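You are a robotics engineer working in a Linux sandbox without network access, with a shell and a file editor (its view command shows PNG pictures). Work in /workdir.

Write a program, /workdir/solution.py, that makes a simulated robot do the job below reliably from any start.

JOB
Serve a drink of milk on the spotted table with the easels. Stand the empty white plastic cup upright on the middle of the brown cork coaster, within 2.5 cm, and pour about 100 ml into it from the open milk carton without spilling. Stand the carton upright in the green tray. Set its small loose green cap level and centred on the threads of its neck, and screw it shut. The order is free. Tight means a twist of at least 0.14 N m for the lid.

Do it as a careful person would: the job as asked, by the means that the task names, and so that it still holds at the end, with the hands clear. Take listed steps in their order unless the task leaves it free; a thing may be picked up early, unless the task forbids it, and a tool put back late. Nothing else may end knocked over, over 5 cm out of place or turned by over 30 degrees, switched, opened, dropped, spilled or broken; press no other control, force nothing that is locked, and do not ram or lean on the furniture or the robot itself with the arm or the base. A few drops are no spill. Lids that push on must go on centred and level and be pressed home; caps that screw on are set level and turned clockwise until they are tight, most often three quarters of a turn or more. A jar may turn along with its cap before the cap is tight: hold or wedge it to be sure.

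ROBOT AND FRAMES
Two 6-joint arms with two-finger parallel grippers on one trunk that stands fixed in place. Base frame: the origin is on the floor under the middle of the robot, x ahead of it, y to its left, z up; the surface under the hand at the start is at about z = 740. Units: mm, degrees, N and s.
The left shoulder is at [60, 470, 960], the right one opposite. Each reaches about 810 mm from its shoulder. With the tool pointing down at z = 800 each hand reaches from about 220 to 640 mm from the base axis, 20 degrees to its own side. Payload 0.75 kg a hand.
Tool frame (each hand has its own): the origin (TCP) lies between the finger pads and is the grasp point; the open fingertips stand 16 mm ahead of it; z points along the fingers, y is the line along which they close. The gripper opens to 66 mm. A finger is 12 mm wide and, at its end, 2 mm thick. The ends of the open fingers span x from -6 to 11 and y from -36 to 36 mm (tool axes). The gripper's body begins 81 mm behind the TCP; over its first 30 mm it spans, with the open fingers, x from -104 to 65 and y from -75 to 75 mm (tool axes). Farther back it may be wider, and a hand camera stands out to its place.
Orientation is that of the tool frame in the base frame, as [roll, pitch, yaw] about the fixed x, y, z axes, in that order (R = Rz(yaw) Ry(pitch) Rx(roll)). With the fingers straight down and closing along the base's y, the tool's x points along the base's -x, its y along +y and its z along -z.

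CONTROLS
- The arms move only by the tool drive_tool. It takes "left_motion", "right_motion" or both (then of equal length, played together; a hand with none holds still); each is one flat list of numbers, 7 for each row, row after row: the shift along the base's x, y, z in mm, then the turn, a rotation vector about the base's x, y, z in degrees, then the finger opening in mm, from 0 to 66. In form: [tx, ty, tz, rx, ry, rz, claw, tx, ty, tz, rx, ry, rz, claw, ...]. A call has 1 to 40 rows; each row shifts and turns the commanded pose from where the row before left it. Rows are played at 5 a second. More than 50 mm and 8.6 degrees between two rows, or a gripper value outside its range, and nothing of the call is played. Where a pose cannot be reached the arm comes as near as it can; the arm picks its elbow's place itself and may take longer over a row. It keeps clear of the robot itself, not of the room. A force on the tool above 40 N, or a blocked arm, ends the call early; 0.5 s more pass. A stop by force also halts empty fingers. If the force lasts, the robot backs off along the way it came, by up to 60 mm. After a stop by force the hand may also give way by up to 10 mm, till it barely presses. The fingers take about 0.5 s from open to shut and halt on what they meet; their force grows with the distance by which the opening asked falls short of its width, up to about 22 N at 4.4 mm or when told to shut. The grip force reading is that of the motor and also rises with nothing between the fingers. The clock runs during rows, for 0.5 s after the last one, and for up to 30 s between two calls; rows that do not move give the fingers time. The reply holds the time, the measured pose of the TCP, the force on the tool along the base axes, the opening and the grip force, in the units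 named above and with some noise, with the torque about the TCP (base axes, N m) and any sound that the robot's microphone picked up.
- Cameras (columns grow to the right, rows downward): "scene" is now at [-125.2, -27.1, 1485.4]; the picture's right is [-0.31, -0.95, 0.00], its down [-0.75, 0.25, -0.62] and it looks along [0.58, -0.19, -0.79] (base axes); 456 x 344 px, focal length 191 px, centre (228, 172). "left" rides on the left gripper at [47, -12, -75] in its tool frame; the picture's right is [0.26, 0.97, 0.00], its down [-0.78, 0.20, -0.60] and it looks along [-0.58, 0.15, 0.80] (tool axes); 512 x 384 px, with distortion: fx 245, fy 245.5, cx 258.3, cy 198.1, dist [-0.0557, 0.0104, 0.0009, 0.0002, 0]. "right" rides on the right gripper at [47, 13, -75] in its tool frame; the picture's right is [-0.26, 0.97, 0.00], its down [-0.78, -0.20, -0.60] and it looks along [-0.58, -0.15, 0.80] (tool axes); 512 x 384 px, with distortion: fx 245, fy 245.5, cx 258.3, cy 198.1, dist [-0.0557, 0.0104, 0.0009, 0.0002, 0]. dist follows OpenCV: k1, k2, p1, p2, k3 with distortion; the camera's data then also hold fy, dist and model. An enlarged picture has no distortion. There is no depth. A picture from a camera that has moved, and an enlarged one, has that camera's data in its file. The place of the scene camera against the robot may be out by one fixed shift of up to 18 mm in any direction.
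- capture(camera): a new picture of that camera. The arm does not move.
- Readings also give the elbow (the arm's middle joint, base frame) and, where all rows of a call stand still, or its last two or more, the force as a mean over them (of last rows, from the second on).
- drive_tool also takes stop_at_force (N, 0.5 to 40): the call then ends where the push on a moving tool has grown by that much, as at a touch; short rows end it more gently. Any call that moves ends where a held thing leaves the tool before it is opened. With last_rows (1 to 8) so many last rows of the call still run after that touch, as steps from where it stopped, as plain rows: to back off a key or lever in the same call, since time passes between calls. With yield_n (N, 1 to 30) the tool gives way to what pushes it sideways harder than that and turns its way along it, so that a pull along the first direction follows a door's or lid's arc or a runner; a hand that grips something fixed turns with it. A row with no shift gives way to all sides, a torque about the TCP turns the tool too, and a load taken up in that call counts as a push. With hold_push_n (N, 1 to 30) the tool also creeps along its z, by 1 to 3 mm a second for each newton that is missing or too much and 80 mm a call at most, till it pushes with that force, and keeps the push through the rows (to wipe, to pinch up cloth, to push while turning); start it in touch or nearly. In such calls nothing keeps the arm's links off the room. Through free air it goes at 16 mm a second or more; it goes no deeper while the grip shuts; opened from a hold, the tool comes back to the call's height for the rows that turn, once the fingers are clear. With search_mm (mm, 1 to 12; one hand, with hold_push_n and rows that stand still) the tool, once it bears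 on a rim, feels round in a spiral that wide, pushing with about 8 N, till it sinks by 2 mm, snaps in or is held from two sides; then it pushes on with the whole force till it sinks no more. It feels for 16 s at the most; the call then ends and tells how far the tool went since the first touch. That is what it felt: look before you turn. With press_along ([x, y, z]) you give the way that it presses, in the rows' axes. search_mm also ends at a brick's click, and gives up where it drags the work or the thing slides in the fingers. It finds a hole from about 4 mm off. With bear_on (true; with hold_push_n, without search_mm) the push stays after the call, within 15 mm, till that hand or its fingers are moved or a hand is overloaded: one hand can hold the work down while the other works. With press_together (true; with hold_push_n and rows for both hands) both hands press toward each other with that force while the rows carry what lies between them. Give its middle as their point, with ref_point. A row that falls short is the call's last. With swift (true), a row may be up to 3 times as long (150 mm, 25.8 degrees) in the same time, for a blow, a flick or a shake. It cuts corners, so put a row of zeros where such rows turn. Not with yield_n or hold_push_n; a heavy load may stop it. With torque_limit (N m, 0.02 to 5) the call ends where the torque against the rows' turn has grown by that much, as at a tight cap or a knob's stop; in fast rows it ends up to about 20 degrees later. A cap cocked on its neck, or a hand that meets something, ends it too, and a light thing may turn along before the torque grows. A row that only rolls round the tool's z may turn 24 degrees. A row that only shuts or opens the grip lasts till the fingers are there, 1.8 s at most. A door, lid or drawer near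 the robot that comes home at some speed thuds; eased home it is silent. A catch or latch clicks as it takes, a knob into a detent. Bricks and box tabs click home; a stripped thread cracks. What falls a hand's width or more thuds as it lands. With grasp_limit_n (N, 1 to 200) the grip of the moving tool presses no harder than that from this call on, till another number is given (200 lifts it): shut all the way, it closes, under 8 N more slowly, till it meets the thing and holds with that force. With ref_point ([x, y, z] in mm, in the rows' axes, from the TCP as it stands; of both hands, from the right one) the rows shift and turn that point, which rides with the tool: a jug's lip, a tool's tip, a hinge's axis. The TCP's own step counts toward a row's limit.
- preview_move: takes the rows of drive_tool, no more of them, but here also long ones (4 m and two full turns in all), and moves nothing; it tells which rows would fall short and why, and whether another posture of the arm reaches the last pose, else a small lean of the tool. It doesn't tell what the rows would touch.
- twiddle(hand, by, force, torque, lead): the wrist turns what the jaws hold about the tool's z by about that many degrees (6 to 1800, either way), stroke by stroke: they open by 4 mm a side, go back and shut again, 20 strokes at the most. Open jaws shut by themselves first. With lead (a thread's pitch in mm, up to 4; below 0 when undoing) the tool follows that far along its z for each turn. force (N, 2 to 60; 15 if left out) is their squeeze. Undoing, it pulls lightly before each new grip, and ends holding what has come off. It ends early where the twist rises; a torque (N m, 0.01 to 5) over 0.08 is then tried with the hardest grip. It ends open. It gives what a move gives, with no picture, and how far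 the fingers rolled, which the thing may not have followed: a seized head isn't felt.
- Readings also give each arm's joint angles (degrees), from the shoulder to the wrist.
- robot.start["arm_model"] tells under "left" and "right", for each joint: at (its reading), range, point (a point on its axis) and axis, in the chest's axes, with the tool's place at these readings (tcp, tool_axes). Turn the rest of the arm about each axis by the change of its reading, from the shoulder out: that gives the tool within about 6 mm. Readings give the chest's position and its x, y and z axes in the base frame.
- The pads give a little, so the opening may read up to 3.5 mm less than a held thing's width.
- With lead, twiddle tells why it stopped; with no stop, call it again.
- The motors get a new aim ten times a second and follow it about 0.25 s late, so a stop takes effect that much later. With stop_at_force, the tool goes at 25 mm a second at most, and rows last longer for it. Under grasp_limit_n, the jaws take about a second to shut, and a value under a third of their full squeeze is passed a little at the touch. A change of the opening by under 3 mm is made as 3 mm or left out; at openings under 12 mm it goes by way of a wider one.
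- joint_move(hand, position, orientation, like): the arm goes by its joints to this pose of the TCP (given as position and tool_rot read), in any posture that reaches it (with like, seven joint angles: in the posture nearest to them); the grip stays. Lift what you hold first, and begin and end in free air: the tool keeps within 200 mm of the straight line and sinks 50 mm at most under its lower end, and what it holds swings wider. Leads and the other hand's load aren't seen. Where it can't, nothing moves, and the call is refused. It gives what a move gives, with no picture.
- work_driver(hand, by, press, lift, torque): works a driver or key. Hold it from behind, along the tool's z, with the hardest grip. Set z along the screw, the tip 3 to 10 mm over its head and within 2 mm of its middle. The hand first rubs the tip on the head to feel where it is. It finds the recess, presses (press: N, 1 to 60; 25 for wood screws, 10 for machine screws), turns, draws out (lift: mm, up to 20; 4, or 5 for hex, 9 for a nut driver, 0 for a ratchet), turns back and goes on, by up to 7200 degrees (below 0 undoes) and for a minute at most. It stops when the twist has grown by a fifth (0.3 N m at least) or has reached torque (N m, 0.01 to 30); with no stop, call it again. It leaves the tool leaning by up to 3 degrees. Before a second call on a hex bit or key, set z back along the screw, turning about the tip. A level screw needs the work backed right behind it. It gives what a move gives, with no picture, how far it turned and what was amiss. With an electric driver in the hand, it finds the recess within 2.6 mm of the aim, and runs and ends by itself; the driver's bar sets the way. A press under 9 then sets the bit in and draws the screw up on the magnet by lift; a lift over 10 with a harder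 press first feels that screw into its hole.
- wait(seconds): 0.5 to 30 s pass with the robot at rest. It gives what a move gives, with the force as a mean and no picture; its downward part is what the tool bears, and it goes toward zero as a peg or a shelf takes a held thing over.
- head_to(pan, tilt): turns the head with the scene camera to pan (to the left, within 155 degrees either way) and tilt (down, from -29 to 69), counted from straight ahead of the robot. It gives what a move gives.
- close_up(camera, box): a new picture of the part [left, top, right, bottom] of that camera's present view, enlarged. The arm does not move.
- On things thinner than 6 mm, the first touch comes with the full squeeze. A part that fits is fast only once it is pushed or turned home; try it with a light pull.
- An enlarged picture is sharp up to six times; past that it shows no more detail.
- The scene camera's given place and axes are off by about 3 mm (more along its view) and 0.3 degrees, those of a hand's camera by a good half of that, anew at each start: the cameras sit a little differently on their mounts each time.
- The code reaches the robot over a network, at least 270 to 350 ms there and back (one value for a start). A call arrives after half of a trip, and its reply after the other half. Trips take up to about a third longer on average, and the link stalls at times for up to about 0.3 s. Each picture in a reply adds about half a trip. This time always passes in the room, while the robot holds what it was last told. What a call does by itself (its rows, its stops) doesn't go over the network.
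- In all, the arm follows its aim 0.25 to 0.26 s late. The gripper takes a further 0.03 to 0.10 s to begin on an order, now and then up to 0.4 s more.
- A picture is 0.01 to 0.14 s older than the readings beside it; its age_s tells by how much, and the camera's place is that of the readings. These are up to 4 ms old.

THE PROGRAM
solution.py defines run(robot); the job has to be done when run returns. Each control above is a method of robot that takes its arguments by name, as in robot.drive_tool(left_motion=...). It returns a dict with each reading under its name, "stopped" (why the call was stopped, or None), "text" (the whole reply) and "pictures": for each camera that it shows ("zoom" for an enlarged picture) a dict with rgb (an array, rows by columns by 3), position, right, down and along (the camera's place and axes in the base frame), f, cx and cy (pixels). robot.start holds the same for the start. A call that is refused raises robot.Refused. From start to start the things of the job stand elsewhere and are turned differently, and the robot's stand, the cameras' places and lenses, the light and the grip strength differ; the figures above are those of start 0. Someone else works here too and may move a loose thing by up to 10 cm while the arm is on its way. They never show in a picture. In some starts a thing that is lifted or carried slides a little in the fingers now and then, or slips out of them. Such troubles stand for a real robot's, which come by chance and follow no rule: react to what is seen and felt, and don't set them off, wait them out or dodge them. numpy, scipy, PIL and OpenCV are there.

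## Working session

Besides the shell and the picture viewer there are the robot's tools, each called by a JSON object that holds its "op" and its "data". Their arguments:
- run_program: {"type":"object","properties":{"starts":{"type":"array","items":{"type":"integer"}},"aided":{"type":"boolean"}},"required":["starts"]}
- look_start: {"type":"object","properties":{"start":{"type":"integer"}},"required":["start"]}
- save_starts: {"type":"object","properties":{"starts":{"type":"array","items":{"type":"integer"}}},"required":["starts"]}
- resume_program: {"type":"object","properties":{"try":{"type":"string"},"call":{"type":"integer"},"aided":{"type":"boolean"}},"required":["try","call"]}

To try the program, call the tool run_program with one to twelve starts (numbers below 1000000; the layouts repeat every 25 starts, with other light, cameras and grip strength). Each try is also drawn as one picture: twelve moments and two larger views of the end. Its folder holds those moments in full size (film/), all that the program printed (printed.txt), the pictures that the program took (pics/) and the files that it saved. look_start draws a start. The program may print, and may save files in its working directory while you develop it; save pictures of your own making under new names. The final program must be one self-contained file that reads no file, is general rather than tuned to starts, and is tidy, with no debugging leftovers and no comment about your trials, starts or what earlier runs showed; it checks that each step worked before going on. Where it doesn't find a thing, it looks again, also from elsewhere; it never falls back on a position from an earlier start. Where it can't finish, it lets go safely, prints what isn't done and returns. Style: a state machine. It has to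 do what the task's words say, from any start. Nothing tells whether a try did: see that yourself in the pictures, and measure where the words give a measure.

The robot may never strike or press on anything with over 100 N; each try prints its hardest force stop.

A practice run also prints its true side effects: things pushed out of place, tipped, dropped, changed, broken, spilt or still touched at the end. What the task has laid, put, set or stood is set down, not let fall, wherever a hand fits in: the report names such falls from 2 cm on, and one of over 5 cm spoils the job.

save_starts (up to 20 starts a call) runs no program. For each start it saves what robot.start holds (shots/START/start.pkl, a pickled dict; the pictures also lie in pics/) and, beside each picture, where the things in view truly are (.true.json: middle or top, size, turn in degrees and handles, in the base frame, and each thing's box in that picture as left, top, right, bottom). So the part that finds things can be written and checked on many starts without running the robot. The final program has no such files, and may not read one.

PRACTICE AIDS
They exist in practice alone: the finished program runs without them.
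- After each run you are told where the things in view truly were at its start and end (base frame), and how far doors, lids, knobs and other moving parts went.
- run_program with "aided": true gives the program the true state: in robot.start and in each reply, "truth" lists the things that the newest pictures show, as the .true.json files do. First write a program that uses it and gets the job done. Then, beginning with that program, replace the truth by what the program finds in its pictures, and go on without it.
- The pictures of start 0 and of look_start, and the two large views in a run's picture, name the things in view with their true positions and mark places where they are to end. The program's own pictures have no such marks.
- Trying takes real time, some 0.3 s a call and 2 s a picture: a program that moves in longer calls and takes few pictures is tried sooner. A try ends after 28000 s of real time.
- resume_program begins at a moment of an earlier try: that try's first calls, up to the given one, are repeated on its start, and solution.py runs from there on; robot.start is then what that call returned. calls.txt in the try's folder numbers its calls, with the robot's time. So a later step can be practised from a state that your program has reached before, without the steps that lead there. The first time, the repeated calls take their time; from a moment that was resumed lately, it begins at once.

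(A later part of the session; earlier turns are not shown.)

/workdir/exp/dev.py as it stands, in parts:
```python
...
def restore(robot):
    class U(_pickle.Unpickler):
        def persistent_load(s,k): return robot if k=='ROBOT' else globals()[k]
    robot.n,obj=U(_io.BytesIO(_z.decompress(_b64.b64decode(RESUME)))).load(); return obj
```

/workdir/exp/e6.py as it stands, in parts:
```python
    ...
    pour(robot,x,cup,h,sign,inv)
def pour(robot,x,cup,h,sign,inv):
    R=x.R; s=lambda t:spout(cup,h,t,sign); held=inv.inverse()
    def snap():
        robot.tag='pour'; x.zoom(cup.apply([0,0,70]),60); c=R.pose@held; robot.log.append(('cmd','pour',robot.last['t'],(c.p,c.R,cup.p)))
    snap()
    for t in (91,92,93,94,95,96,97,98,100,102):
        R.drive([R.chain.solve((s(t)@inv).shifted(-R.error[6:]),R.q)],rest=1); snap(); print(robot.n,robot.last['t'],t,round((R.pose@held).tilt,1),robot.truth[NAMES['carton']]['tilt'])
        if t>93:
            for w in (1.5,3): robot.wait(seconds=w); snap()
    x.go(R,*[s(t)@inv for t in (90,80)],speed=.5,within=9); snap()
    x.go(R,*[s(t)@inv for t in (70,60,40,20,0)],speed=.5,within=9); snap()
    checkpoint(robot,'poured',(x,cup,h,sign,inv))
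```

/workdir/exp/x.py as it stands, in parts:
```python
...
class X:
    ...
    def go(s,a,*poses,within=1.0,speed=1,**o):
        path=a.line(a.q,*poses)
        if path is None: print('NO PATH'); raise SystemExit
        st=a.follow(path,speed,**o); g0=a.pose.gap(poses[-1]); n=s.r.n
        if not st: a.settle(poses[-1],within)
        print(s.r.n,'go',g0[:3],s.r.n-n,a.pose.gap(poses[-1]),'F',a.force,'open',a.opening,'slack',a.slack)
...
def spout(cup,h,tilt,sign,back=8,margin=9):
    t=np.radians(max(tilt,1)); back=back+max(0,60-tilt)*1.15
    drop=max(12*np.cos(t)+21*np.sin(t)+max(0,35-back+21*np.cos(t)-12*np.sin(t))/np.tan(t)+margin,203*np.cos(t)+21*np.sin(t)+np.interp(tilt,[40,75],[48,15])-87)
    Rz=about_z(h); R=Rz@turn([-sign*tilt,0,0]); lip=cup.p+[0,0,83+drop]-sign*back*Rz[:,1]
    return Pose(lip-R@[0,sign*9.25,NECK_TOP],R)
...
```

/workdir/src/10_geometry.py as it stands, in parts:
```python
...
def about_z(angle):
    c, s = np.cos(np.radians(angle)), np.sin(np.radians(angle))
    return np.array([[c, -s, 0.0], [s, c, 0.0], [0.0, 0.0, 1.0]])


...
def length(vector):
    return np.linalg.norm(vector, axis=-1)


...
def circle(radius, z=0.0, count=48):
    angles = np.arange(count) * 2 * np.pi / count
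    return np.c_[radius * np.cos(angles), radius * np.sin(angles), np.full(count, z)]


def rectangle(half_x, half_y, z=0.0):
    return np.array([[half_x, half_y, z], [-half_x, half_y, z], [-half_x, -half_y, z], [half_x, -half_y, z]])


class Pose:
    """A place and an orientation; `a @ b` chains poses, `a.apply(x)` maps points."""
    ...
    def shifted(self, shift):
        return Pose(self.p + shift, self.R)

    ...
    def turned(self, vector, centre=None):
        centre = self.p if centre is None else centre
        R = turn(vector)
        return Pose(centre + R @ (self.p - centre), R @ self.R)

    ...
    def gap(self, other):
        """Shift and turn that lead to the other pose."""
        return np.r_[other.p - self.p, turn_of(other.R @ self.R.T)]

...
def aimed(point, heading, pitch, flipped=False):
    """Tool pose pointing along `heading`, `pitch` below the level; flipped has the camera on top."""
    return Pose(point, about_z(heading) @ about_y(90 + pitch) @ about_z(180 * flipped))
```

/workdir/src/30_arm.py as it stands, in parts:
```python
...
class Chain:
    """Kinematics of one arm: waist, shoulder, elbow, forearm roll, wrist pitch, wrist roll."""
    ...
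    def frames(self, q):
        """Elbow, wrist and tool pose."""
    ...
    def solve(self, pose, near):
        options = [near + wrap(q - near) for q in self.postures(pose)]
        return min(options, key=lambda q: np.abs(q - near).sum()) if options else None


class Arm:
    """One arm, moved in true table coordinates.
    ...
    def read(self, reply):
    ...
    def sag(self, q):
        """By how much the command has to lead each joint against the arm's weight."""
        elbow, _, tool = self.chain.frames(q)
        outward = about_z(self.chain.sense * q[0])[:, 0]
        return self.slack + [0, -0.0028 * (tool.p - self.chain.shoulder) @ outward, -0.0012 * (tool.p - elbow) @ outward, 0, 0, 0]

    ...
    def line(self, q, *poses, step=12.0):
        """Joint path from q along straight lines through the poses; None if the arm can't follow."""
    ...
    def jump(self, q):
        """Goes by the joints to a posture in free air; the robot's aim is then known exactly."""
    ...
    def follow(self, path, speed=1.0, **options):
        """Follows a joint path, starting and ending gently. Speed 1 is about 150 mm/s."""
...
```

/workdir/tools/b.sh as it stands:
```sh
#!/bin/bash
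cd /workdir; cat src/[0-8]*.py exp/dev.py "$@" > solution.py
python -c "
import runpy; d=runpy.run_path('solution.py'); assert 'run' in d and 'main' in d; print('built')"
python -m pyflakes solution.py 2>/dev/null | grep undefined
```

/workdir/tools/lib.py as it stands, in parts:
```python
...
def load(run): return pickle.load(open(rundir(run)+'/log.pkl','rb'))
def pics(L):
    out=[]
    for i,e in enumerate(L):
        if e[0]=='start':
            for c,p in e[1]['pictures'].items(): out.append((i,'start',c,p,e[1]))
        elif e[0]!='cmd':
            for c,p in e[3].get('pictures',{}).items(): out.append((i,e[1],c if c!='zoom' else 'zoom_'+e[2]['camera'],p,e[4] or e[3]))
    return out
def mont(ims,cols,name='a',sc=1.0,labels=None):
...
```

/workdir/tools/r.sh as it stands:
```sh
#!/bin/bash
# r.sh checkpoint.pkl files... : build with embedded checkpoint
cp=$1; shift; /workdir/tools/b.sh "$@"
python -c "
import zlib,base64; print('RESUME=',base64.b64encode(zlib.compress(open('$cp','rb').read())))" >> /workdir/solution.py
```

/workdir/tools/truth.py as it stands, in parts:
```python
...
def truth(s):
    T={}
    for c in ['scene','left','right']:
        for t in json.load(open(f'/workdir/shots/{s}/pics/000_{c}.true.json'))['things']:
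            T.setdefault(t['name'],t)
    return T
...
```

{"op": "resume_program", "data": {"try": "017_start0", "call": 189, "aided": true}}

```text
start 0: the program ran to its end; ended at 377 s after 26 calls; force stops 0; side effects: long life carton is still touched; picture: runs/018_start0/film.png
truly, at the start (base frame, mm): plastic cup middle [535.0, -242.0, 782.0], turned 17.0 degrees; cork coaster back middle [247.0, -226.0, 742.0], turned 144.0 degrees; long life milk carton middle [414.0, -154.0, 842.0], turned 52.0 degrees; finished tray top [340.0, 40.0, 744.0], turned -90.0 degrees; finished work tray middle [340.0, 40.0, 752.0], turned -90.0 degrees; lid middle [300.0, 170.0, 745.0], turned -180.0 degrees; near table easel board middle [573.0, 178.0, 909.0], turned to 56.2 degrees (shut 20.0, open 80.0); flower painting middle [539.0, 228.0, 885.0], turned -90.0 degrees; coloured pencil middle [278.0, -349.0, 744.0], turned -160.0 degrees; pencil sketch middle [405.0, -225.0, 740.0], its own corners [[396.0, -43.0, 740.0], [231.0, -173.0, 740.0], [414.0, -407.0, 741.0], [579.0, -277.0, 740.0]], 100% lying open; blank canvas middle [554.0, -582.0, 952.0], turned -90.0 degrees; far table easel board middle [543.0, -572.0, 909.0], turned to 56.2 degrees (shut 20.0, open 80.0)
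truly, at the end (base frame, mm): plastic cup middle [249.0, -229.0, 786.0], turned 28.0 degrees; cork coaster back middle [247.0, -227.0, 742.0], turned 143.0 degrees; long life milk carton middle [332.0, 57.0, 846.0], turned 90.0 degrees; lid middle [332.0, 57.0, 946.0], turned -29.0 degrees; finished work tray middle [340.0, 40.0, 752.0], turned -90.0 degrees; flower painting middle [539.0, 228.0, 885.0], turned -90.0 degrees; near table easel board middle [573.0, 178.0, 909.0], turned to 56.2 degrees (shut 20.0, open 80.0); pencil sketch middle [405.0, -225.0, 740.0], its own corners [[396.0, -43.0, 740.0], [231.0, -173.0, 740.0], [414.0, -407.0, 741.0], [579.0, -277.0, 740.0]], 100% lying open; coloured pencil middle [278.0, -349.0, 744.0], turned -160.0 degrees
truly, parts that move: near table easel board turns from 20 (shut) to 80 (open) degrees: 56.2 at the start, 56.2 to 56.2 on the way, 56.2 at the end; far table easel board turns from 20 (shut) to 80 (open) degrees: 56.2 at the start, 56.2 to 56.2 on the way, 56.2 at the end
[-3.2 -1.7 29.4]
198 go [ 0.5  1.9 -1.5] 6 [-0.9  0.9 -5.8  0.6  0.5 -0. ] F [-12.7  19.9  -6.8] open 26.5 slack [ 0.   0.2 -0.3  0.1  0.2 -0.1]
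{'centre': [334.0, 57.0, 963.0], 'yaw': -180.0, 'tilt': 1, 'foot_top_z': [957.0, 968.0]} {'centre': [332.0, 58.0, 845.0], 'yaw': 90.0, 'tilt': 0, 'foot_top_z': [744.0, 947.0]}
-1 [-0.5 -0.4 -3.6] [ 3.  -4.2  7. ] {'centre': [332.0, 58.0, 949.0], 'yaw': -180.0, 'tilt': 1, 'foot_top_z': [943.0, 955.0]}
-4 [-0.6 -0.9 -4.7] [  5.  -10.1   8.8] {'centre': [333.0, 57.0, 948.0], 'yaw': -180.0, 'tilt': 0, 'foot_top_z': [942.0, 953.0]}
-7 [-0.4 -1.  -4.6] [ 10.8 -18.5  10.5] {'centre': [333.0, 57.0, 948.0], 'yaw': -180.0, 'tilt': 0, 'foot_top_z': [942.0, 954.0]}
-10 [ 0.1 -1.2 -5. ] [ 2.5 -5.  12.3] {'centre': [333.0, 57.0, 948.0], 'yaw': -180.0, 'tilt': 0, 'foot_top_z': [942.0, 954.0]}
checkpoint 212 on
   STOP 213 the grip shut on nothing
t: 375.8
left_position: [330.9, 55.6, 970.4]
left_tool_rot: [-178.1, -0.2, -51.6]
left_ft_force: [-4.0, 4.9, -4.4]
left_mean force: [-2.56, 3.8, -1.96]
left_ft_torque: [-0.26, -0.25, -0.03]
left_opening: 0.0
left_grip_force: 17.7
left_joint angles: [57.6, 28.6, 0.0, 66.1, -2.0, 85.3, -173.9]
left_elbow: [165.0, 303.8, 1194.9]
right_position: [318.9, 53.0, 853.7]
right_tool_rot: [-147.1, 88.1, -55.2]
right_ft_force: [-0.3, -0.8, 2.1]
right_mean force: [-0.53, 0.18, 2.2]
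right_ft_torque: [-0.46, 0.01, -0.08]
right_opening: 60.3
right_grip_force: 22.1
right_joint angles: [50.6, 48.1, 0.0, 100.8, -46.3, -65.5, 20.9]
right_elbow: [227.1, -267.0, 1116.0]
chest position: [0.0, -0.1, 960.0]
chest axes: [[1.0, 0.0, 0.0], [0.0, 1.0, 0.0], [0.0, 0.0, 1.0]]
head pan, tilt: [0.1, 49.9]
fingers rolled: 211.0
strokes: 4
stopped: the grip shut on nothing
[-3.6  0.9 -0.3] {'centre': [332.0, 57.0, 946.0], 'yaw': -29.0, 'tilt': 0, 'foot_top_z': [940.0, 951.0]} {'centre': [332.0, 57.0, 846.0], 'yaw': 90.0, 'tilt': 0, 'foot_top_z': [744.0, 947.0]}
```

```bash
cd /workdir && cat > tools/t13.py <<'E'
exec(open('/workdir/tools/lib.py').read())
P=[p for p in pics(load(sys.argv[1])) if p[1] in sys.argv[2:]]
Z=[p for p in P if p[2]=='zoom_scene']; H=[p for p in P if p[2]=='left']
mont([p[3]['rgb'][100:230,165:295] for p in Z]+[p[3]['rgb'][80:210,190:320] for p in H],len(Z),'a',min(2.5,14/len(Z)))
E
python tools/t13.py 018 shot
```

```text
(no output)
```

View /workdir/view/a.png

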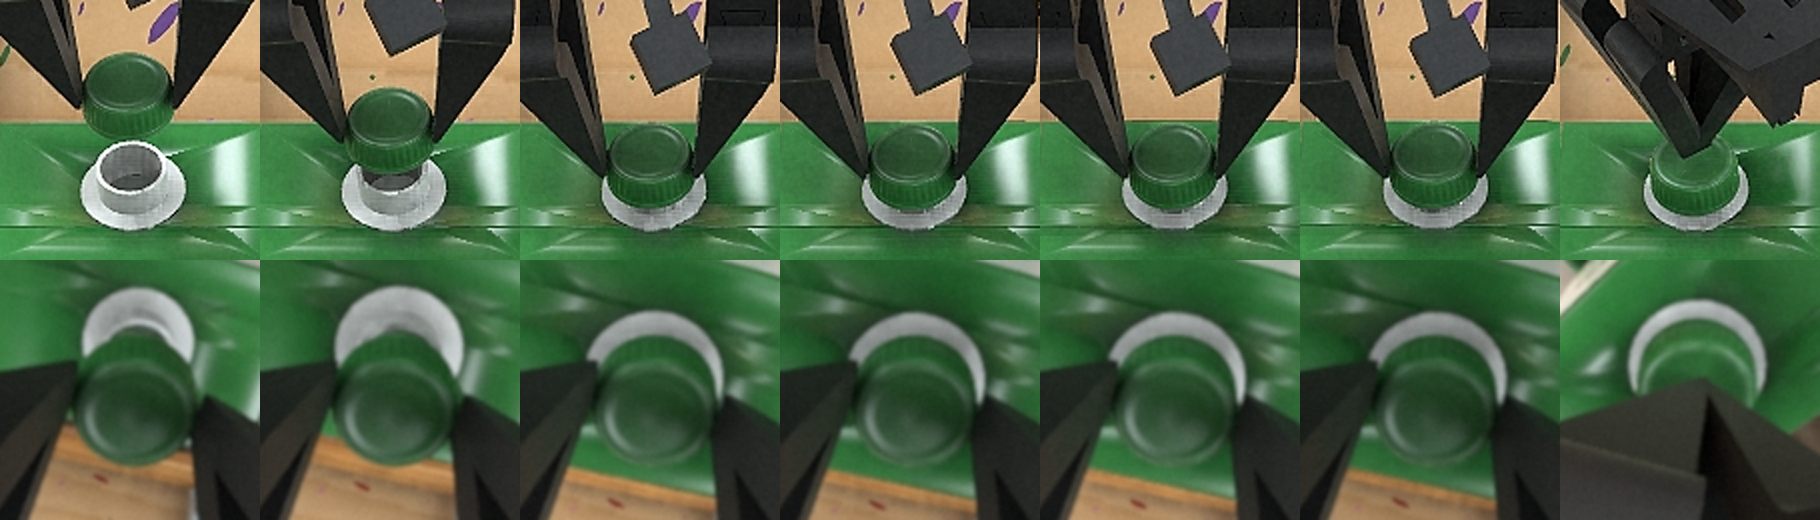

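```bash
cd /workdir && cat > tools/j1.py <<'E'
exec(open('/workdir/tools/lib.py').read())
np.set_printoptions(precision=2,suppress=True,linewidth=200,sign=' ',floatmode='fixed')
def rp(r,s): return Pose(r[s+'_position'],Rotation.from_euler('xyz',r[s+'_tool_rot'],degrees=True).as_matrix())
def series(runs,side):
    L=[]
    for r,upto in runs:
        l=[e for e in load(r) if e[0]!='cmd']; L+= (l if not L else l[1:])[:upto]
    st=L[0][1]; ch=Chain(st['arm_model'][side],np.array(st['chest position'],float)); cmd=rp(st,side); out=[]
    for n,e in enumerate(L[1:],1):
        k,r=e[2],e[3]; rows=[]
        if e[0]=='joint_move' and k['hand']==side: cmd=Pose(k['position'],Rotation.from_euler('xyz',k['orientation'],degrees=True).as_matrix())
        elif e[0]=='drive_tool' and side+'_motion' in k:
            rows=np.reshape(k[side+'_motion'],(-1,7))
            for row in rows: cmd=cmd.shifted(row[:3]).turned(row[3:6])
        elif side+'_position' not in r: continue
        co=np.delete(np.array(r[side+'_joint angles'],float),2); q=np.clip(ch.solve(rp(r,side),co),co-.06,co+.06)
        if r['stopped']: cmd=rp(r,side)
        out.append((n,r['t'],len(rows),q,ch.solve(cmd,co)))
    return out
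if __name__=='__main__':
  S=series([('015',141),('017',49),('018',99)],sys.argv[1])
  for a,b in zip(S,S[1:]):
    if b[0]>=int(sys.argv[2]) and b[0]<=int(sys.argv[3]): print(b[0],b[2],'dcmd',b[4]-a[4],'dq',b[3]-a[3],'c-q',b[4]-b[3])
E
python tools/j1.py left 146 211
```

```text
146 8 dcmd [ -0.03   7.37   2.90   0.05 -10.43  -0.58] dq [ -0.10   7.20   3.02   0.12 -10.28  -0.05] c-q [-0.11 -0.14  0.20  0.05 -0.36 -0.11]
147 2 dcmd [ 0.31  0.06 -1.17 -0.40  0.00 -0.00] dq [ 0.05  0.18 -0.23 -0.15 -0.25 -0.08] c-q [ 0.15 -0.25 -0.75 -0.20 -0.11 -0.03]
149 3 dcmd [ 0.00  0.00 -0.00  0.00  0.00  0.00] dq [ 0.10  0.05 -0.12  0.10 -0.06 -0.50] c-q [ 0.05 -0.31 -0.63 -0.30 -0.05  0.47]
150 9 dcmd [-0.40  4.72  1.47  0.02 -5.17  0.37] dq [-0.31  4.57  0.56 -0.05 -4.92  0.29] c-q [-0.04 -0.15  0.28 -0.23 -0.29  0.55]
151 2 dcmd [ 0.34  0.10 -0.00 -0.00 -0.18 -0.00] dq [-0.03  0.21  0.05  0.02 -0.12  0.26] c-q [ 0.33 -0.27  0.23 -0.25 -0.36  0.29]
152 2 dcmd [ 0.14 -2.01  0.00  0.00 -0.07 -0.76] dq [ 0.31 -0.03  0.11 -0.37 -0.39 -0.05] c-q [ 0.16 -2.24  0.12  0.12 -0.04 -0.43]
153 2 dcmd [-0.60 -0.30 -1.04  0.57  0.44 -0.18] dq [-0.29 -0.04 -0.34  0.50  0.24 -0.70] c-q [-0.14 -2.50 -0.58  0.19  0.16  0.10]
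154 2 dcmd [ 0.39  0.00  0.94 -0.28  0.08  1.24] dq [-0.03 -0.06 -0.03  0.11  0.16  0.74] c-q [ 0.28 -2.44  0.40 -0.20  0.08  0.60]
155 2 dcmd [ 0.17 -0.00  0.38 -0.29 -0.28 -0.72] dq [ 0.19 -0.14  0.77 -0.41 -0.41 -0.08] c-q [ 0.26 -2.30 -0.00 -0.08  0.21 -0.03]
156 2 dcmd [-0.52  2.33 -1.55  0.51  0.43 -0.13] dq [-0.13  0.35 -0.74  0.28  0.11 -0.06] c-q [-0.13 -0.32 -0.80  0.15  0.53 -0.11]
158 7 dcmd [ 0.77  2.12  1.06 -0.35 -2.41  0.40] dq [ 0.33  1.93  0.30 -0.00 -1.91  0.08] c-q [ 0.31 -0.13 -0.05 -0.20  0.03  0.21]
159 2 dcmd [ 0.00  0.19  0.00 -0.17 -0.18  0.58] dq [ 0.04  0.29  0.01 -0.07  0.00  0.08] c-q [ 0.27 -0.23 -0.06 -0.31 -0.15  0.70]
160 2 dcmd [ 0.00 -2.08 -0.87 -0.08 -0.21  0.00] dq [ 0.08 -0.03 -0.51 -0.11  0.02  0.24] c-q [ 0.19 -2.29 -0.43 -0.28 -0.38  0.47]
161 2 dcmd [-0.46 -0.30  0.80  0.00 -0.24 -0.87] dq [-0.02 -0.27  0.04 -0.51 -0.42  0.00] c-q [-0.25 -2.31  0.34  0.23 -0.20 -0.40]
162 2 dcmd [-0.05  2.45  0.48  0.76  0.61 -0.28] dq [-0.08  0.34  0.41  0.69  0.07 -0.50] c-q [-0.22 -0.21  0.40  0.29  0.34 -0.19]
163 2 dcmd [ 0.00 -2.25  0.00 -0.26  0.15  1.25] dq [-0.14 -0.17  0.11  0.10  0.49  0.67] c-q [-0.07 -2.28  0.29 -0.07 -0.00  0.39]
164 2 dcmd [ 0.65 -0.00 -0.93 -0.26 -0.88 -0.94] dq [ 0.36 -0.07 -0.00 -0.10 -0.72 -0.57] c-q [ 0.22 -2.22 -0.63 -0.22 -0.16  0.03]
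166 3 dcmd [ 0.00 -0.00  0.00  0.00  0.00 -0.00] dq [ 0.12 -0.03 -0.53 -0.28  0.31  0.03] c-q [ 0.10 -2.18 -0.10  0.06 -0.47 -0.01]
168 10 dcmd [-0.52 -8.24 -1.37  0.22  9.99  0.46] dq [-0.25 -8.37 -0.43  0.08  9.05  0.47] c-q [-0.17 -2.05 -1.04  0.19  0.47 -0.02]
170 13 dcmd [ -0.25 -15.15 -22.38   0.15  38.13  -0.68] dq [ -0.52 -15.27 -22.34   0.32  38.27  -0.76] c-q [ 0.11 -1.93 -1.08  0.02  0.33  0.06]
171 0 dcmd [ 0.00 -0.00 -0.00  0.00 -0.00  0.00] dq [ 0.09 -0.16 -0.27 -0.02  0.03  0.06] c-q [ 0.02 -1.78 -0.81  0.04  0.30 -0.00]
172 0 dcmd [ 0.00  0.00  0.00  0.00  0.00  0.00] dq [ 0.00  0.01 -0.09  0.00  0.07  0.00] c-q [ 0.02 -1.79 -0.72  0.04  0.23 -0.00]
173 0 dcmd [ 0.00 -0.00  0.00  0.00  0.00  0.00] dq [ 0.00 -0.08 -0.07  0.00  0.01  0.00] c-q [ 0.02 -1.71 -0.65  0.04  0.23 -0.00]
174 0 dcmd [-0.00  0.00  0.00  0.00  0.00  0.00] dq [ 0.01 -0.03 -0.00  0.00  0.03  0.00] c-q [ 0.02 -1.68 -0.65  0.04  0.20 -0.00]
175 0 dcmd [ 0.00 -0.00  0.00  0.00  0.00  0.00] dq [-0.02 -0.02 -0.05  0.00  0.00 -0.00] c-q [ 0.04 -1.66 -0.60  0.04  0.20 -0.00]
176 0 dcmd [ 0.00  0.00  0.00  0.00  0.00  0.00] dq [ 0.01 -0.02 -0.04  0.00  0.05  0.01] c-q [ 0.02 -1.64 -0.56  0.04  0.16 -0.01]
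177 0 dcmd [ 0.00  0.00 -0.00  0.00  0.00  0.00] dq [ 0.00 -0.09 -0.01  0.00 -0.05  0.00] c-q [ 0.02 -1.55 -0.56  0.04  0.20 -0.01]
178 0 dcmd [ 0.00  0.00  0.00  0.00  0.00  0.00] dq [ 0.00 -0.00 -0.01  0.00  0.01 -0.00] c-q [ 0.02 -1.55 -0.55  0.04  0.19 -0.01]
180 11 dcmd [  6.01  25.74 -35.59  -0.53  11.66   6.17] dq [  5.92  24.44 -35.29  -0.43  11.90   5.89] c-q [ 0.12 -0.25 -0.85 -0.06 -0.05  0.27]
181 2 dcmd [-0.58 -2.17  1.23  0.64 -0.54 -0.52] dq [-0.27 -0.05  0.68  0.33 -0.79 -0.21] c-q [-0.19 -2.37 -0.29  0.25  0.21 -0.04]
182 2 dcmd [-0.00 -0.00 -1.00  0.00  0.52  0.00] dq [-0.02 -0.04 -0.58  0.05  0.59 -0.03] c-q [-0.17 -2.33 -0.71  0.21  0.14 -0.01]
185 5 dcmd [-0.05 -1.07  7.80 -0.46 -6.73  0.54] dq [-0.05 -0.65  6.90 -0.15 -6.20  0.31] c-q [-0.16 -2.75  0.18 -0.10 -0.40  0.22]
186 2 dcmd [ 0.00 -0.42  0.47  0.00 -0.43 -0.40] dq [-0.03 -0.57  0.78 -0.23 -0.63 -0.02] c-q [-0.14 -2.61 -0.13  0.13 -0.20 -0.16]
187 2 dcmd [ 0.00  2.26 -0.74  0.55  0.30 -0.11] dq [-0.07 -0.08  0.12  0.68 -0.27 -0.06] c-q [-0.07 -0.27 -0.98 -0.01  0.37 -0.21]
192 9 dcmd [-0.35  0.34  5.12 -0.60 -4.94 -0.48] dq [-0.16  0.57  3.60 -0.54 -3.99 -0.58] c-q [-0.26 -0.50  0.54 -0.07 -0.58 -0.11]
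193 2 dcmd [-0.19 -2.57  0.67  0.00 -0.38  0.51] dq [-0.18 -0.47  1.12 -0.09 -0.72  0.49] c-q [-0.27 -2.60  0.09  0.03 -0.24 -0.09]
194 2 dcmd [ 0.00  2.34 -1.31  0.24  0.90 -0.49] dq [-0.02 -0.07 -0.02  0.04  0.21 -0.42] c-q [-0.26 -0.19 -1.20  0.23  0.46 -0.17]
195 2 dcmd [ 0.00  0.31 -0.57  0.10  0.13  0.00] dq [-0.00  0.31 -0.90  0.02  0.40 -0.02] c-q [-0.25 -0.18 -0.87  0.31  0.19 -0.14]
196 2 dcmd [-0.00  0.00  1.84  0.10 -0.97 -0.00] dq [-0.04  0.45  0.22  0.28 -0.18 -0.05] c-q [-0.21 -0.63  0.75  0.13 -0.60 -0.09]
197 2 dcmd [ 0.00 -2.86  0.25 -0.42 -0.09  0.20] dq [-0.07 -0.91  1.04 -0.25 -0.51  0.15] c-q [-0.14 -2.58 -0.04 -0.04 -0.18 -0.05]
198 2 dcmd [ 0.44  2.41 -2.42  0.00  1.21 -0.00] dq [ 0.13  0.03 -1.19 -0.04  0.44  0.00] c-q [ 0.16 -0.20 -1.28  0.00  0.59 -0.05]
201 9 dcmd [-0.01  0.78  2.43  0.26 -1.68 -0.14] dq [ 0.06  0.77  1.25  0.20 -0.98 -0.20] c-q [ 0.10 -0.18 -0.11  0.06 -0.11  0.01]
204 5 dcmd [-0.30 -0.74  0.47 -0.17 -0.53  0.09] dq [-0.04  0.08  0.09  0.14 -0.21 -0.05] c-q [-0.16 -1.00  0.28 -0.24 -0.44  0.15]
207 6 dcmd [ 0.00 -0.67  0.46  0.00 -0.53  0.00] dq [-0.00 -0.24  0.40 -0.01 -0.52  0.10] c-q [-0.16 -1.43  0.34 -0.24 -0.45  0.05]
210 7 dcmd [ 0.00  1.21  0.45 -0.00 -0.53  0.00] dq [ 0.03 -0.24  0.45 -0.10 -0.61  0.00] c-q [-0.19  0.02  0.35 -0.14 -0.37  0.05]
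```

```bash
cd /workdir && ls runs && cat > tools/j2.py <<'E'
exec(open('/workdir/tools/lib.py').read())
np.set_printoptions(precision=2,suppress=True,linewidth=200,sign=' ',floatmode='fixed')
def rp(r,s): return Pose(r[s+'_position'],Rotation.from_euler('xyz',r[s+'_tool_rot'],degrees=True).as_matrix())
def series(runs,side):
    L=[]
    for r,upto in runs:
        l=[e for e in load(r) if e[0]!='cmd']; L+= (l if not L else l[1:])[:upto]
    st=L[0][1]; ch=Chain(st['arm_model'][side],np.array(st['chest position'],float)); cmd=rp(st,side); out=[]
    for n,e in enumerate(L[1:],1):
        k,r=e[2],e[3]; C=[]
        if side+'_position' not in r: continue
        co=np.delete(np.array(r[side+'_joint angles'],float),2); q=np.clip(ch.solve(rp(r,side),co),co-.06,co+.06)
        if e[0]=='joint_move' and k['hand']==side: cmd=Pose(k['position'],Rotation.from_euler('xyz',k['orientation'],degrees=True).as_matrix()); C=None
        elif e[0]=='drive_tool' and side+'_motion' in k:
            for row in np.reshape(k[side+'_motion'],(-1,7)): cmd=cmd.shifted(row[:3]).turned(row[3:6]); C.append(ch.solve(cmd,co))
        if r['stopped']: cmd=rp(r,side); C=None
        el,_,tool=ch.frames(q); o=about_z(ch.sense*q[0])[:,0]
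        out.append(dict(n=n,t=r['t'],C=C,q=q,c=ch.solve(cmd,co),arm=[(tool.p-ch.shoulder)@o,(tool.p-el)@o,(el-ch.shoulder)@o],open=r[side+'_opening']))
    return out
if __name__=='__main__':
  for side,runs,lo,hi in (('left',[('015',141),('017',49),('018',9)],143,199),('right',[('015',141)],8,74)):
    S=series(runs,side); D=[(a,b) for a,b in zip(S,S[1:]) if lo<=b['n']<=hi and b['C'] is not None and not 55<b['open']<62]
    for j in range(6):
        def sim(x,a,b):
            F,t1,t2,g=x[:4]; g=g*(b['arm'][0]/500 if j==1 else 1)
            n=len(b['C']); T=b['t']-a['t']; t0=-0.5-0.2*n
            ts=np.arange(-T,0,.05); c=np.interp(ts-.2,t0+.2*np.arange(n+1),[a['c'][j]]+[k[j] for k in b['C']])
            q=a['q'][j]
            for ci in c:
                e=ci-q-g; q+=e*.05/t1+np.sign(e)*max(abs(e)-F,0)*min(1,.05/t2)
            return q-b['q'][j]
        r=least_squares(lambda x:[sim(x,a,b) for a,b in D],[[.2,1,.6,.2,.3,.3][j],5,.1,[0,-1.3,-.3,0,0,0][j]],bounds=([0,.3,.051,-3],[3,99,2,3]),loss='soft_l1',f_scale=.1)
        print(side,j,len(D),r.x,'rms',np.sqrt(np.mean(r.fun**2)).round(3),'med',np.median(abs(r.fun)).round(3))
E
python tools/j2.py
```

```text
003_start0
004_start12
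005_start0
005_start16
005_start9
006_start9
007_start9
008_start9
010_start100
011_start0
012_start0
013_start0
014_start0
015_start0
016_start0
017_start0
018_start0
left 0 43 [ 0.23  4.93  0.12  0.01] rms 0.071 med 0.033
left 1 43 [ 1.11 24.77  0.13 -1.52] rms 0.129 med 0.06
left 2 43 [ 0.55 15.34  0.17 -0.31] rms 0.215 med 0.089
left 3 43 [ 0.22  1.86  0.09  0.02] rms 0.109 med 0.057
left 4 43 [ 0.21 99.00  0.24 -0.00] rms 0.196 med 0.096
left 5 43 [  0.19  23.62   0.36   0.10] rms 0.159 med 0.066
right 0 41 [ 0.18  2.33  0.06  0.00] rms 0.083 med 0.047
right 1 41 [ 1.11 19.84  0.06 -1.33] rms 0.213 med 0.134
right 2 41 [ 0.53  2.92  0.09 -0.28] rms 0.215 med 0.176
right 3 41 [ 0.54  0.74  0.23  0.11] rms 0.204 med 0.108
right 4 41 [ 0.50  0.65  0.13 -0.10] rms 0.163 med 0.124
right 5 41 [ 0.22  1.22  0.17 -0.03] rms 0.249 med 0.158
```

```bash
cd /workdir && cat > exp/e9.py <<'E'
def mk(unlead,gain,rest):
    def drive(self, joints, claws=None, rest=rest, sharp=6.0, free=True, **options):
        rows, last, lead, command = [], self.q, self.lead, self.command; q0=self.q
        for q in joints:
            lead = np.clip(lead + sharp * (q - last), -self.play, self.play)
            pose = self.chain.tool(q - self.error[:6] + self.sag(q) + lead)
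            rows.append([*command.gap(pose), self.claw]); last, command = q, pose
        rows += [[0.0] * 6 + [self.claw]] * rest; moved=np.abs(lead)>.9*self.play
        if unlead:
            lead=0*lead; pose=self.chain.tool(q - self.error[:6] + self.sag(q)); rows.append([*command.gap(pose), self.claw]); command=pose
        reply = self.robot.drive_tool(**{self.side + "_motion": [float(x) for row in rows for x in row]}, **options); self.read(reply)
        self.command, self.lead = command, lead
        self.slack = np.clip(self.slack + gain*moved*(last - self.q), -1.5, 1.5)
    return drive
def main(robot):
    L,R=Arm(robot,'left'),Arm(robot,'right'); rng=np.random.default_rng(1)
    R.jump(R.chain.solve(aimed((250,-500,1080),0,90),R.q))
    c=np.array([330,60,930.]); L.jump(L.chain.solve(aimed(c,0,90),L.q)); L.play=np.array([.2,1.05,.5,.2,.25,.2])
    res={}
    for i in range(48):
        v=[(0,.5,1),(1,.5,2),(1,.5,1)][i//4%3]; Arm.drive=mk(*v)
        goal=aimed(c+rng.uniform(-1,1,3)*[15,15,5]+[0,0,20*(-1)**i],0,90); L.follow(L.line(L.q,goal),.3); e=[length(L.pose.p-goal.p)]
        for k in range(3):
            q=L.chain.solve(goal,L.q); want=np.where(np.abs(q-L.q)>[.06,.06,.08,.15,.15,.4],q-L.q,0); L.drive([L.q+want],sharp=1e3); e.append(length(L.pose.p-goal.p))
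        p=L.pose.p; L.read(robot.wait(seconds=3)); e.append(length(L.pose.p-p)); res.setdefault(v,[]).append(e)
    for v,e in res.items(): e=np.array(e); print(v,'mean',e.mean(0),'max',e.max(0),'best-of',np.minimum.accumulate(e[:,:4],1).max(0),np.minimum.accumulate(e[:,:4],1).mean(0))
E
tools/b.sh exp/e9.py
```

```text
built
```

{"op": "run_program", "data": {"starts": [0], "aided": true}}

```text
start 0: the program ran to its end; ended at 552 s after 242 calls; force stops 0; side effects: none; picture: runs/019_start0/film.png
truly, at the start (base frame, mm): plastic cup middle [535.0, -242.0, 782.0], turned 17.0 degrees; cork coaster back middle [247.0, -226.0, 742.0], turned 144.0 degrees; long life milk carton middle [414.0, -154.0, 842.0], turned 52.0 degrees; finished tray top [340.0, 40.0, 744.0], turned -90.0 degrees; finished work tray middle [340.0, 40.0, 752.0], turned -90.0 degrees; lid middle [300.0, 170.0, 745.0], turned -180.0 degrees; near table easel board middle [573.0, 178.0, 909.0], turned to 56.2 degrees (shut 20.0, open 80.0); flower painting middle [539.0, 228.0, 885.0], turned -90.0 degrees; coloured pencil middle [278.0, -349.0, 744.0], turned -160.0 degrees; pencil sketch middle [405.0, -225.0, 740.0], its own corners [[396.0, -43.0, 740.0], [231.0, -173.0, 740.0], [414.0, -407.0, 741.0], [579.0, -277.0, 740.0]], 100% lying open; blank canvas middle [554.0, -582.0, 952.0], turned -90.0 degrees; far table easel board middle [543.0, -572.0, 909.0], turned to 56.2 degrees (shut 20.0, open 80.0)
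truly, at the end (base frame, mm): plastic cup middle [535.0, -242.0, 782.0], turned 17.0 degrees; cork coaster back middle [247.0, -226.0, 742.0], turned 144.0 degrees; long life milk carton middle [414.0, -154.0, 842.0], turned 52.0 degrees; finished tray top [340.0, 40.0, 744.0], turned -90.0 degrees; finished work tray middle [340.0, 40.0, 752.0], turned -90.0 degrees; lid middle [300.0, 170.0, 745.0], turned -180.0 degrees; near table easel board middle [573.0, 178.0, 909.0], turned to 56.2 degrees (shut 20.0, open 80.0); flower painting middle [539.0, 228.0, 885.0], turned -90.0 degrees; pencil sketch middle [405.0, -225.0, 740.0], its own corners [[396.0, -43.0, 740.0], [231.0, -173.0, 740.0], [414.0, -407.0, 741.0], [579.0, -277.0, 740.0]], 100% lying open; blank canvas middle [554.0, -582.0, 952.0], turned -90.0 degrees; far table easel board middle [543.0, -572.0, 909.0], turned to 56.2 degrees (shut 20.0, open 80.0); coloured pencil middle [278.0, -349.0, 744.0], turned -160.0 degrees; near table easel middle [652.0, 178.0, 760.0], turned -180.0 degrees; pencil sketch middle [365.0, -685.0, 740.0], its own corners [[465.0, -585.0, 740.0], [255.0, -596.0, 740.0], [265.0, -785.0, 740.0], [475.0, -774.0, 740.0]], 100% lying open; far table easel stay middle [561.0, -572.0, 800.0], turned to 0.2 degrees (shut -45.0, open 60.0)
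truly, parts that move: near table easel board turns from 20 (shut) to 80 (open) degrees: 56.2 at the start, 56.2 to 56.2 on the way, 56.2 at the end; far table easel board turns from 20 (shut) to 80 (open) degrees: 56.2 at the start, 56.2 to 56.2 on the way, 56.2 at the end; far table easel stay turns from -45 (shut) to 60 (open) degrees: 0.2 at the start, 0.2 to 0.2 on the way, 0.2 at the end
(0, 0.5, 1) mean [1.6 1.6 1.4 1.6 1.3] max [2.6 4.5 3.2 3.  2.4] best-of [2.6 2.  1.6 1.5] [1.6 1.2 0.9 0.8]
(1, 0.5, 2) mean [2.  1.7 1.1 1.2 0.6] max [3.8 2.8 2.9 2.1 1.2] best-of [3.8 2.3 1.8 1.8] [2.  1.4 0.9 0.8]
(1, 0.5, 1) mean [2.4 1.8 1.5 1.1 0.6] max [5.2 3.  2.4 2.  1.2] best-of [5.2 3.  2.3 1.9] [2.4 1.7 1.4 0.9]
```

```bash
cd /workdir && grep -n planned runs/015_start0/printed.txt; cat exp/e6.py | sed -n '/^def pour/,$p' | sed 's/def pour(/def pour2(/' > /tmp/p.py; cat > exp/e10.py <<'E'
def main(robot):
    x,cup,h,sign,inv=restore(robot); R=x.R
    cup=cup.shifted([0,90,0]); x.go(R,spout(cup,h,88,sign)@inv,speed=.3,within=2)
    pour2(robot,x,cup,h,sign,inv)
E
cat /tmp/p.py >> exp/e10.py; tools/r.sh runs/015_start0/cp_87_tilted.pkl exp/x.py exp/e10.py
```

```text
36:planned 7 1.264185905456543
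built
```

{"op": "resume_program", "data": {"try": "015_start0", "call": 87, "aided": true}}

```text
start 0: the program ran to its end; ended at 241 s after 54 calls; force stops 0; side effects: spilled 154 ml or g; long life carton is still touched; something was spilt; picture: runs/020_start0/film.png
truly, at the start (base frame, mm): plastic cup middle [535.0, -242.0, 782.0], turned 17.0 degrees; cork coaster back middle [247.0, -226.0, 742.0], turned 144.0 degrees; long life milk carton middle [414.0, -154.0, 842.0], turned 52.0 degrees; finished tray top [340.0, 40.0, 744.0], turned -90.0 degrees; finished work tray middle [340.0, 40.0, 752.0], turned -90.0 degrees; lid middle [300.0, 170.0, 745.0], turned -180.0 degrees; near table easel board middle [573.0, 178.0, 909.0], turned to 56.2 degrees (shut 20.0, open 80.0); flower painting middle [539.0, 228.0, 885.0], turned -90.0 degrees; coloured pencil middle [278.0, -349.0, 744.0], turned -160.0 degrees; pencil sketch middle [405.0, -225.0, 740.0], its own corners [[396.0, -43.0, 740.0], [231.0, -173.0, 740.0], [414.0, -407.0, 741.0], [579.0, -277.0, 740.0]], 100% lying open; blank canvas middle [554.0, -582.0, 952.0], turned -90.0 degrees; far table easel board middle [543.0, -572.0, 909.0], turned to 56.2 degrees (shut 20.0, open 80.0)
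truly, at the end (base frame, mm): plastic cup middle [249.0, -229.0, 786.0], turned 28.0 degrees; cork coaster back middle [247.0, -227.0, 742.0], turned 143.0 degrees; long life milk carton middle [333.0, -141.0, 886.0], turned 90.0 degrees; finished tray top [340.0, 40.0, 744.0], turned -90.0 degrees; pencil sketch middle [405.0, -225.0, 740.0], its own corners [[396.0, -43.0, 740.0], [231.0, -173.0, 740.0], [414.0, -407.0, 740.0], [579.0, -277.0, 740.0]], 100% lying open; finished work tray middle [340.0, 40.0, 752.0], turned -90.0 degrees; coloured pencil middle [278.0, -349.0, 744.0], turned -160.0 degrees; lid middle [300.0, 170.0, 745.0], turned -180.0 degrees; flower painting middle [539.0, 228.0, 885.0], turned -90.0 degrees; near table easel board middle [573.0, 178.0, 909.0], turned to 56.2 degrees (shut 20.0, open 80.0)
truly, parts that move: near table easel board turns from 20 (shut) to 80 (open) degrees: 56.2 at the start, 56.2 to 56.2 on the way, 56.2 at the end; far table easel board turns from 20 (shut) to 80 (open) degrees: 56.2 at the start, 56.2 to 56.2 on the way, 56.2 at the end; far table easel stay turns from -45 (shut) to 60 (open) degrees: 0.2 at the start, 0.2 to 0.2 on the way, 0.2 at the end
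88 go [-0.9  0.  -0.9] 0 [-0.9  0.  -0.9  0.3 -0.2  0.2] F [-9.  -6.4  3.6] open 60.5 slack [-0.  -0.  -0.2  0.2 -1.1 -0.7]
91 164.1 91 91.7 92
93 165.8 92 91.7 92
95 167.4 93 93.1 93
97 169.1 94 94.6 95
103 177.8 95 94.6 95
109 186.5 96 96.2 96
115 195.3 97 97.1 97
121 204.2 98 98.1 98
127 212.9 100 99.7 100
133 221.7 102 102.2 102
138 go [-0.9 -0.9 -2.2] 0 [-0.9 -0.9 -2.2  0.1 -0.4 -0.4] F [-8.3 -2.5  5.4] open 60.5 slack [-0.  -0.  -0.1  0.5 -0.8 -0.4]
140 go [2.1 0.4 0.6] 0 [ 2.1  0.4  0.6 -0.4 -0.6 -0.2] F [  6.8   2.9 -10.4] open 60.5 slack [-0.1 -0.3 -0.3  0.4 -0.2 -0.5]
checkpoint 141 poured
```

```bash
cd /workdir && cat tools/truth.py && python tools/truth.py | cut -c1-220 | head -30; cat tools/t9.py
```

```text
import json,pickle,sys
def truth(s):
    T={}
    for c in ['scene','left','right']:
        for t in json.load(open(f'/workdir/shots/{s}/pics/000_{c}.true.json'))['things']:
            T.setdefault(t['name'],t)
    return T
def start(s): return pickle.load(open(f'/workdir/shots/{s}/start.pkl','rb'))
if __name__=='__main__':
  for s in range(25):
    T=truth(s); d=start(s)
    print('--',s,'L',d['left_position'],'R',d['right_position'],'head',d['head pan, tilt'],'chest',d['chest position'])
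    for n,t in T.items():
        if n in('finished tray',): continue
        print('   ',n,t.get('centre'),t.get('size'),t.get('yaw'),t.get('foot_top_z'))
-- 0 L [288.5, 27.6, 1047.5] R [356.4, -287.2, 1112.8] head [-18.3, 52.0] chest [0.0, -0.1, 960.0]
    plastic cup [535.0, -242.0, 782.0] [71.0, 68.0, 83.0] 17.0 [740.0, 824.0]
    cork coaster back [247.0, -226.0, 742.0] [90.0, 90.0, 4.0] 144.0 [740.0, 744.0]
    long life milk carton [414.0, -154.0, 842.0] [90.0, 61.0, 203.0] 52.0 [740.0, 943.0]
    finished work tray [340.0, 40.0, 752.0] [160.0, 200.0, 25.0] -90.0 [740.0, 765.0]
    lid [300.0, 170.0, 745.0] [27.0, 27.0, 11.0] -180.0 [740.0, 751.0]
    near table easel board [573.0, 178.0, 909.0] None None None
    flower painting [539.0, 228.0, 885.0] [180.0, 240.0, 17.0] -90.0 [781.0, 990.0]
    coloured pencil [278.0, -349.0, 744.0] [172.0, 7.0, 8.0] -160.0 [738.0, 749.0]
    pencil sketch [405.0, -225.0, 740.0] None None None
    blank canvas [554.0, -582.0, 952.0] [300.0, 400.0, 17.0] -90.0 [781.0, 1123.0]
    far table easel board [543.0, -572.0, 909.0] None None None
-- 1 L [363.3, 208.4, 1049.0] R [315.8, -161.1, 1107.2] head [16.2, 53.4] chest [0.0, -0.1, 960.0]
    plastic cup [508.0, -62.0, 782.0] [71.0, 68.0, 83.0] -14.0 [740.0, 824.0]
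    cork coaster back [399.0, -140.0, 742.0] [90.0, 90.0, 4.0] -123.0 [740.0, 744.0]
    long life milk carton [326.0, -18.0, 842.0] [90.0, 61.0, 203.0] -125.0 [740.0, 943.0]
    near table easel board [623.0, 278.0, 909.0] None None None
    flower painting [589.0, 328.0, 885.0] [180.0, 240.0, 17.0] -90.0 [781.0, 990.0]
    lid [350.0, 270.0, 745.0] [27.0, 27.0, 11.0] -180.0 [740.0, 751.0]
    finished work tray [390.0, 140.0, 752.0] [160.0, 200.0, 25.0] -90.0 [740.0, 765.0]
    coloured pencil [328.0, -249.0, 744.0] [172.0, 7.0, 8.0] -160.0 [738.0, 749.0]
    pencil sketch [455.0, -125.0, 740.0] None None None
-- 2 L [332.0, 124.8, 1048.7] R [358.2, -215.7, 1049.3] head [3.2, 64.8] chest [-0.0, -0.1, 960.0]
    plastic cup [406.0, -167.0, 782.0] [71.0, 68.0, 83.0] -30.0 [740.0, 824.0]
    cork coaster back [261.0, -182.0, 742.0] [90.0, 90.0, 4.0] 92.0 [740.0, 744.0]
    long life milk carton [323.0, -52.0, 842.0] [90.0, 61.0, 203.0] -14.0 [740.0, 943.0]
    near table easel board [573.0, 228.0, 909.0] None None None
    finished work tray [340.0, 90.0, 752.0] [160.0, 200.0, 25.0] -90.0 [740.0, 765.0]
    flower painting [539.0, 278.0, 885.0] [180.0, 240.0, 17.0] -90.0 [781.0, 990.0]
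    pencil sketch [405.0, -175.0, 740.0] None None None
exec(open('/workdir/tools/lib.py').read())
NAMES=dict(carton='long life milk carton',cup='plastic cup',coaster='cork coaster back',tray='finished work tray',cap='lid')
for run in sys.argv[1:]:
    L=load(run); P=pics(L); sc=[e for e in L if e[0]=='cmd' and e[1]=='scene'][0]
    T={}
    for e in L[:12]:
        if e[0]!='cmd':
            for t in e[-1 if e[0]=='start' else 3].get('truth',[]): T[t['name']]=t
    tiles=[View(p[3]).placed(Pose(*sc[3])) for p in P if p[1]=='survey'][:2]; hiders=[]
    for k in (CARTON,CUP,TRAY,COASTER,CAP):
        t=time.time(); o=k.search(tiles,hiders)
        if o is None: print(k.name,'none'); continue
        print(run,k.name,o[0].p[:2]-T[NAMES[k.name]]['centre'][:2],round(wrap(o[0].yaw-T[NAMES[k.name]]['yaw'],90),1),round(o[1],2),round(time.time()-t,2))
        if k is CARTON: hiders.append(k.corners(o[0],1))
    print(np.array(find_easels(tiles,hiders)),np.array(T['lid']['centre'][:2])-[300,170])
```

```bash
cd /workdir && cat > tools/lay.py <<'E'
import sys; sys.path.insert(0,'/workdir/tools')
from truth import *
import numpy as np, cv2
NAMES=dict(carton='long life milk carton',cup='plastic cup',coaster='cork coaster back',tray='finished work tray',cap='lid',pencil='coloured pencil')
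M=np.full((5*250,5*340,3),255,np.uint8)
for s in range(25):
    T=truth(s); ox,oy=s%5*340+170,s//5*250+290
    f=lambda x,y:(int(ox-y*.33),int(oy-x*.4*.825-40))
    cv2.rectangle(M,f(175,500),f(60,-500),(90,90,90),-1); cv2.putText(M,str(s),(ox-165,oy-270),0,.6,(0,0,0),2)
    for k,col in dict(tray=(0,200,0),coaster=(0,90,160),carton=(200,0,0),cup=(150,150,150),cap=(0,120,0),pencil=(255,0,255)).items():
        t=T.get(NAMES[k])
        if not t: print(s,'no',k); continue
        c=np.array(t['centre'][:2]); a=np.radians(t['yaw']+(90 if k=='tray' else 0)); R=np.array([[np.cos(a),-np.sin(a)],[np.sin(a),np.cos(a)]]); h=np.array(t['size'][:2])/2
        P=[(np.cos(u),np.sin(u)) for u in np.arange(12)*.5236] if k in('cup','cap') else [(1,1),(-1,1),(-1,-1),(1,-1)]
        cv2.polylines(M,[np.array([f(*(c+R@(h*p))) for p in P])],True,col,2)
    d=np.array(T['lid']['centre'][:2])-[300,170]
    cv2.line(M,f(*(d+[455,-60])),f(*(d+[455,420])),(0,150,255),2); cv2.line(M,f(*(d+[425,-330])),f(*(d+[425,-600])),(0,150,255),2)
    for y in (470,-470): cv2.circle(M,f(60,y),5,(0,0,255),-1)
cv2.imwrite('/workdir/view/a.png',M)
E
python tools/lay.py
```

```text
8 no pencil
12 no pencil
15 no pencil
```

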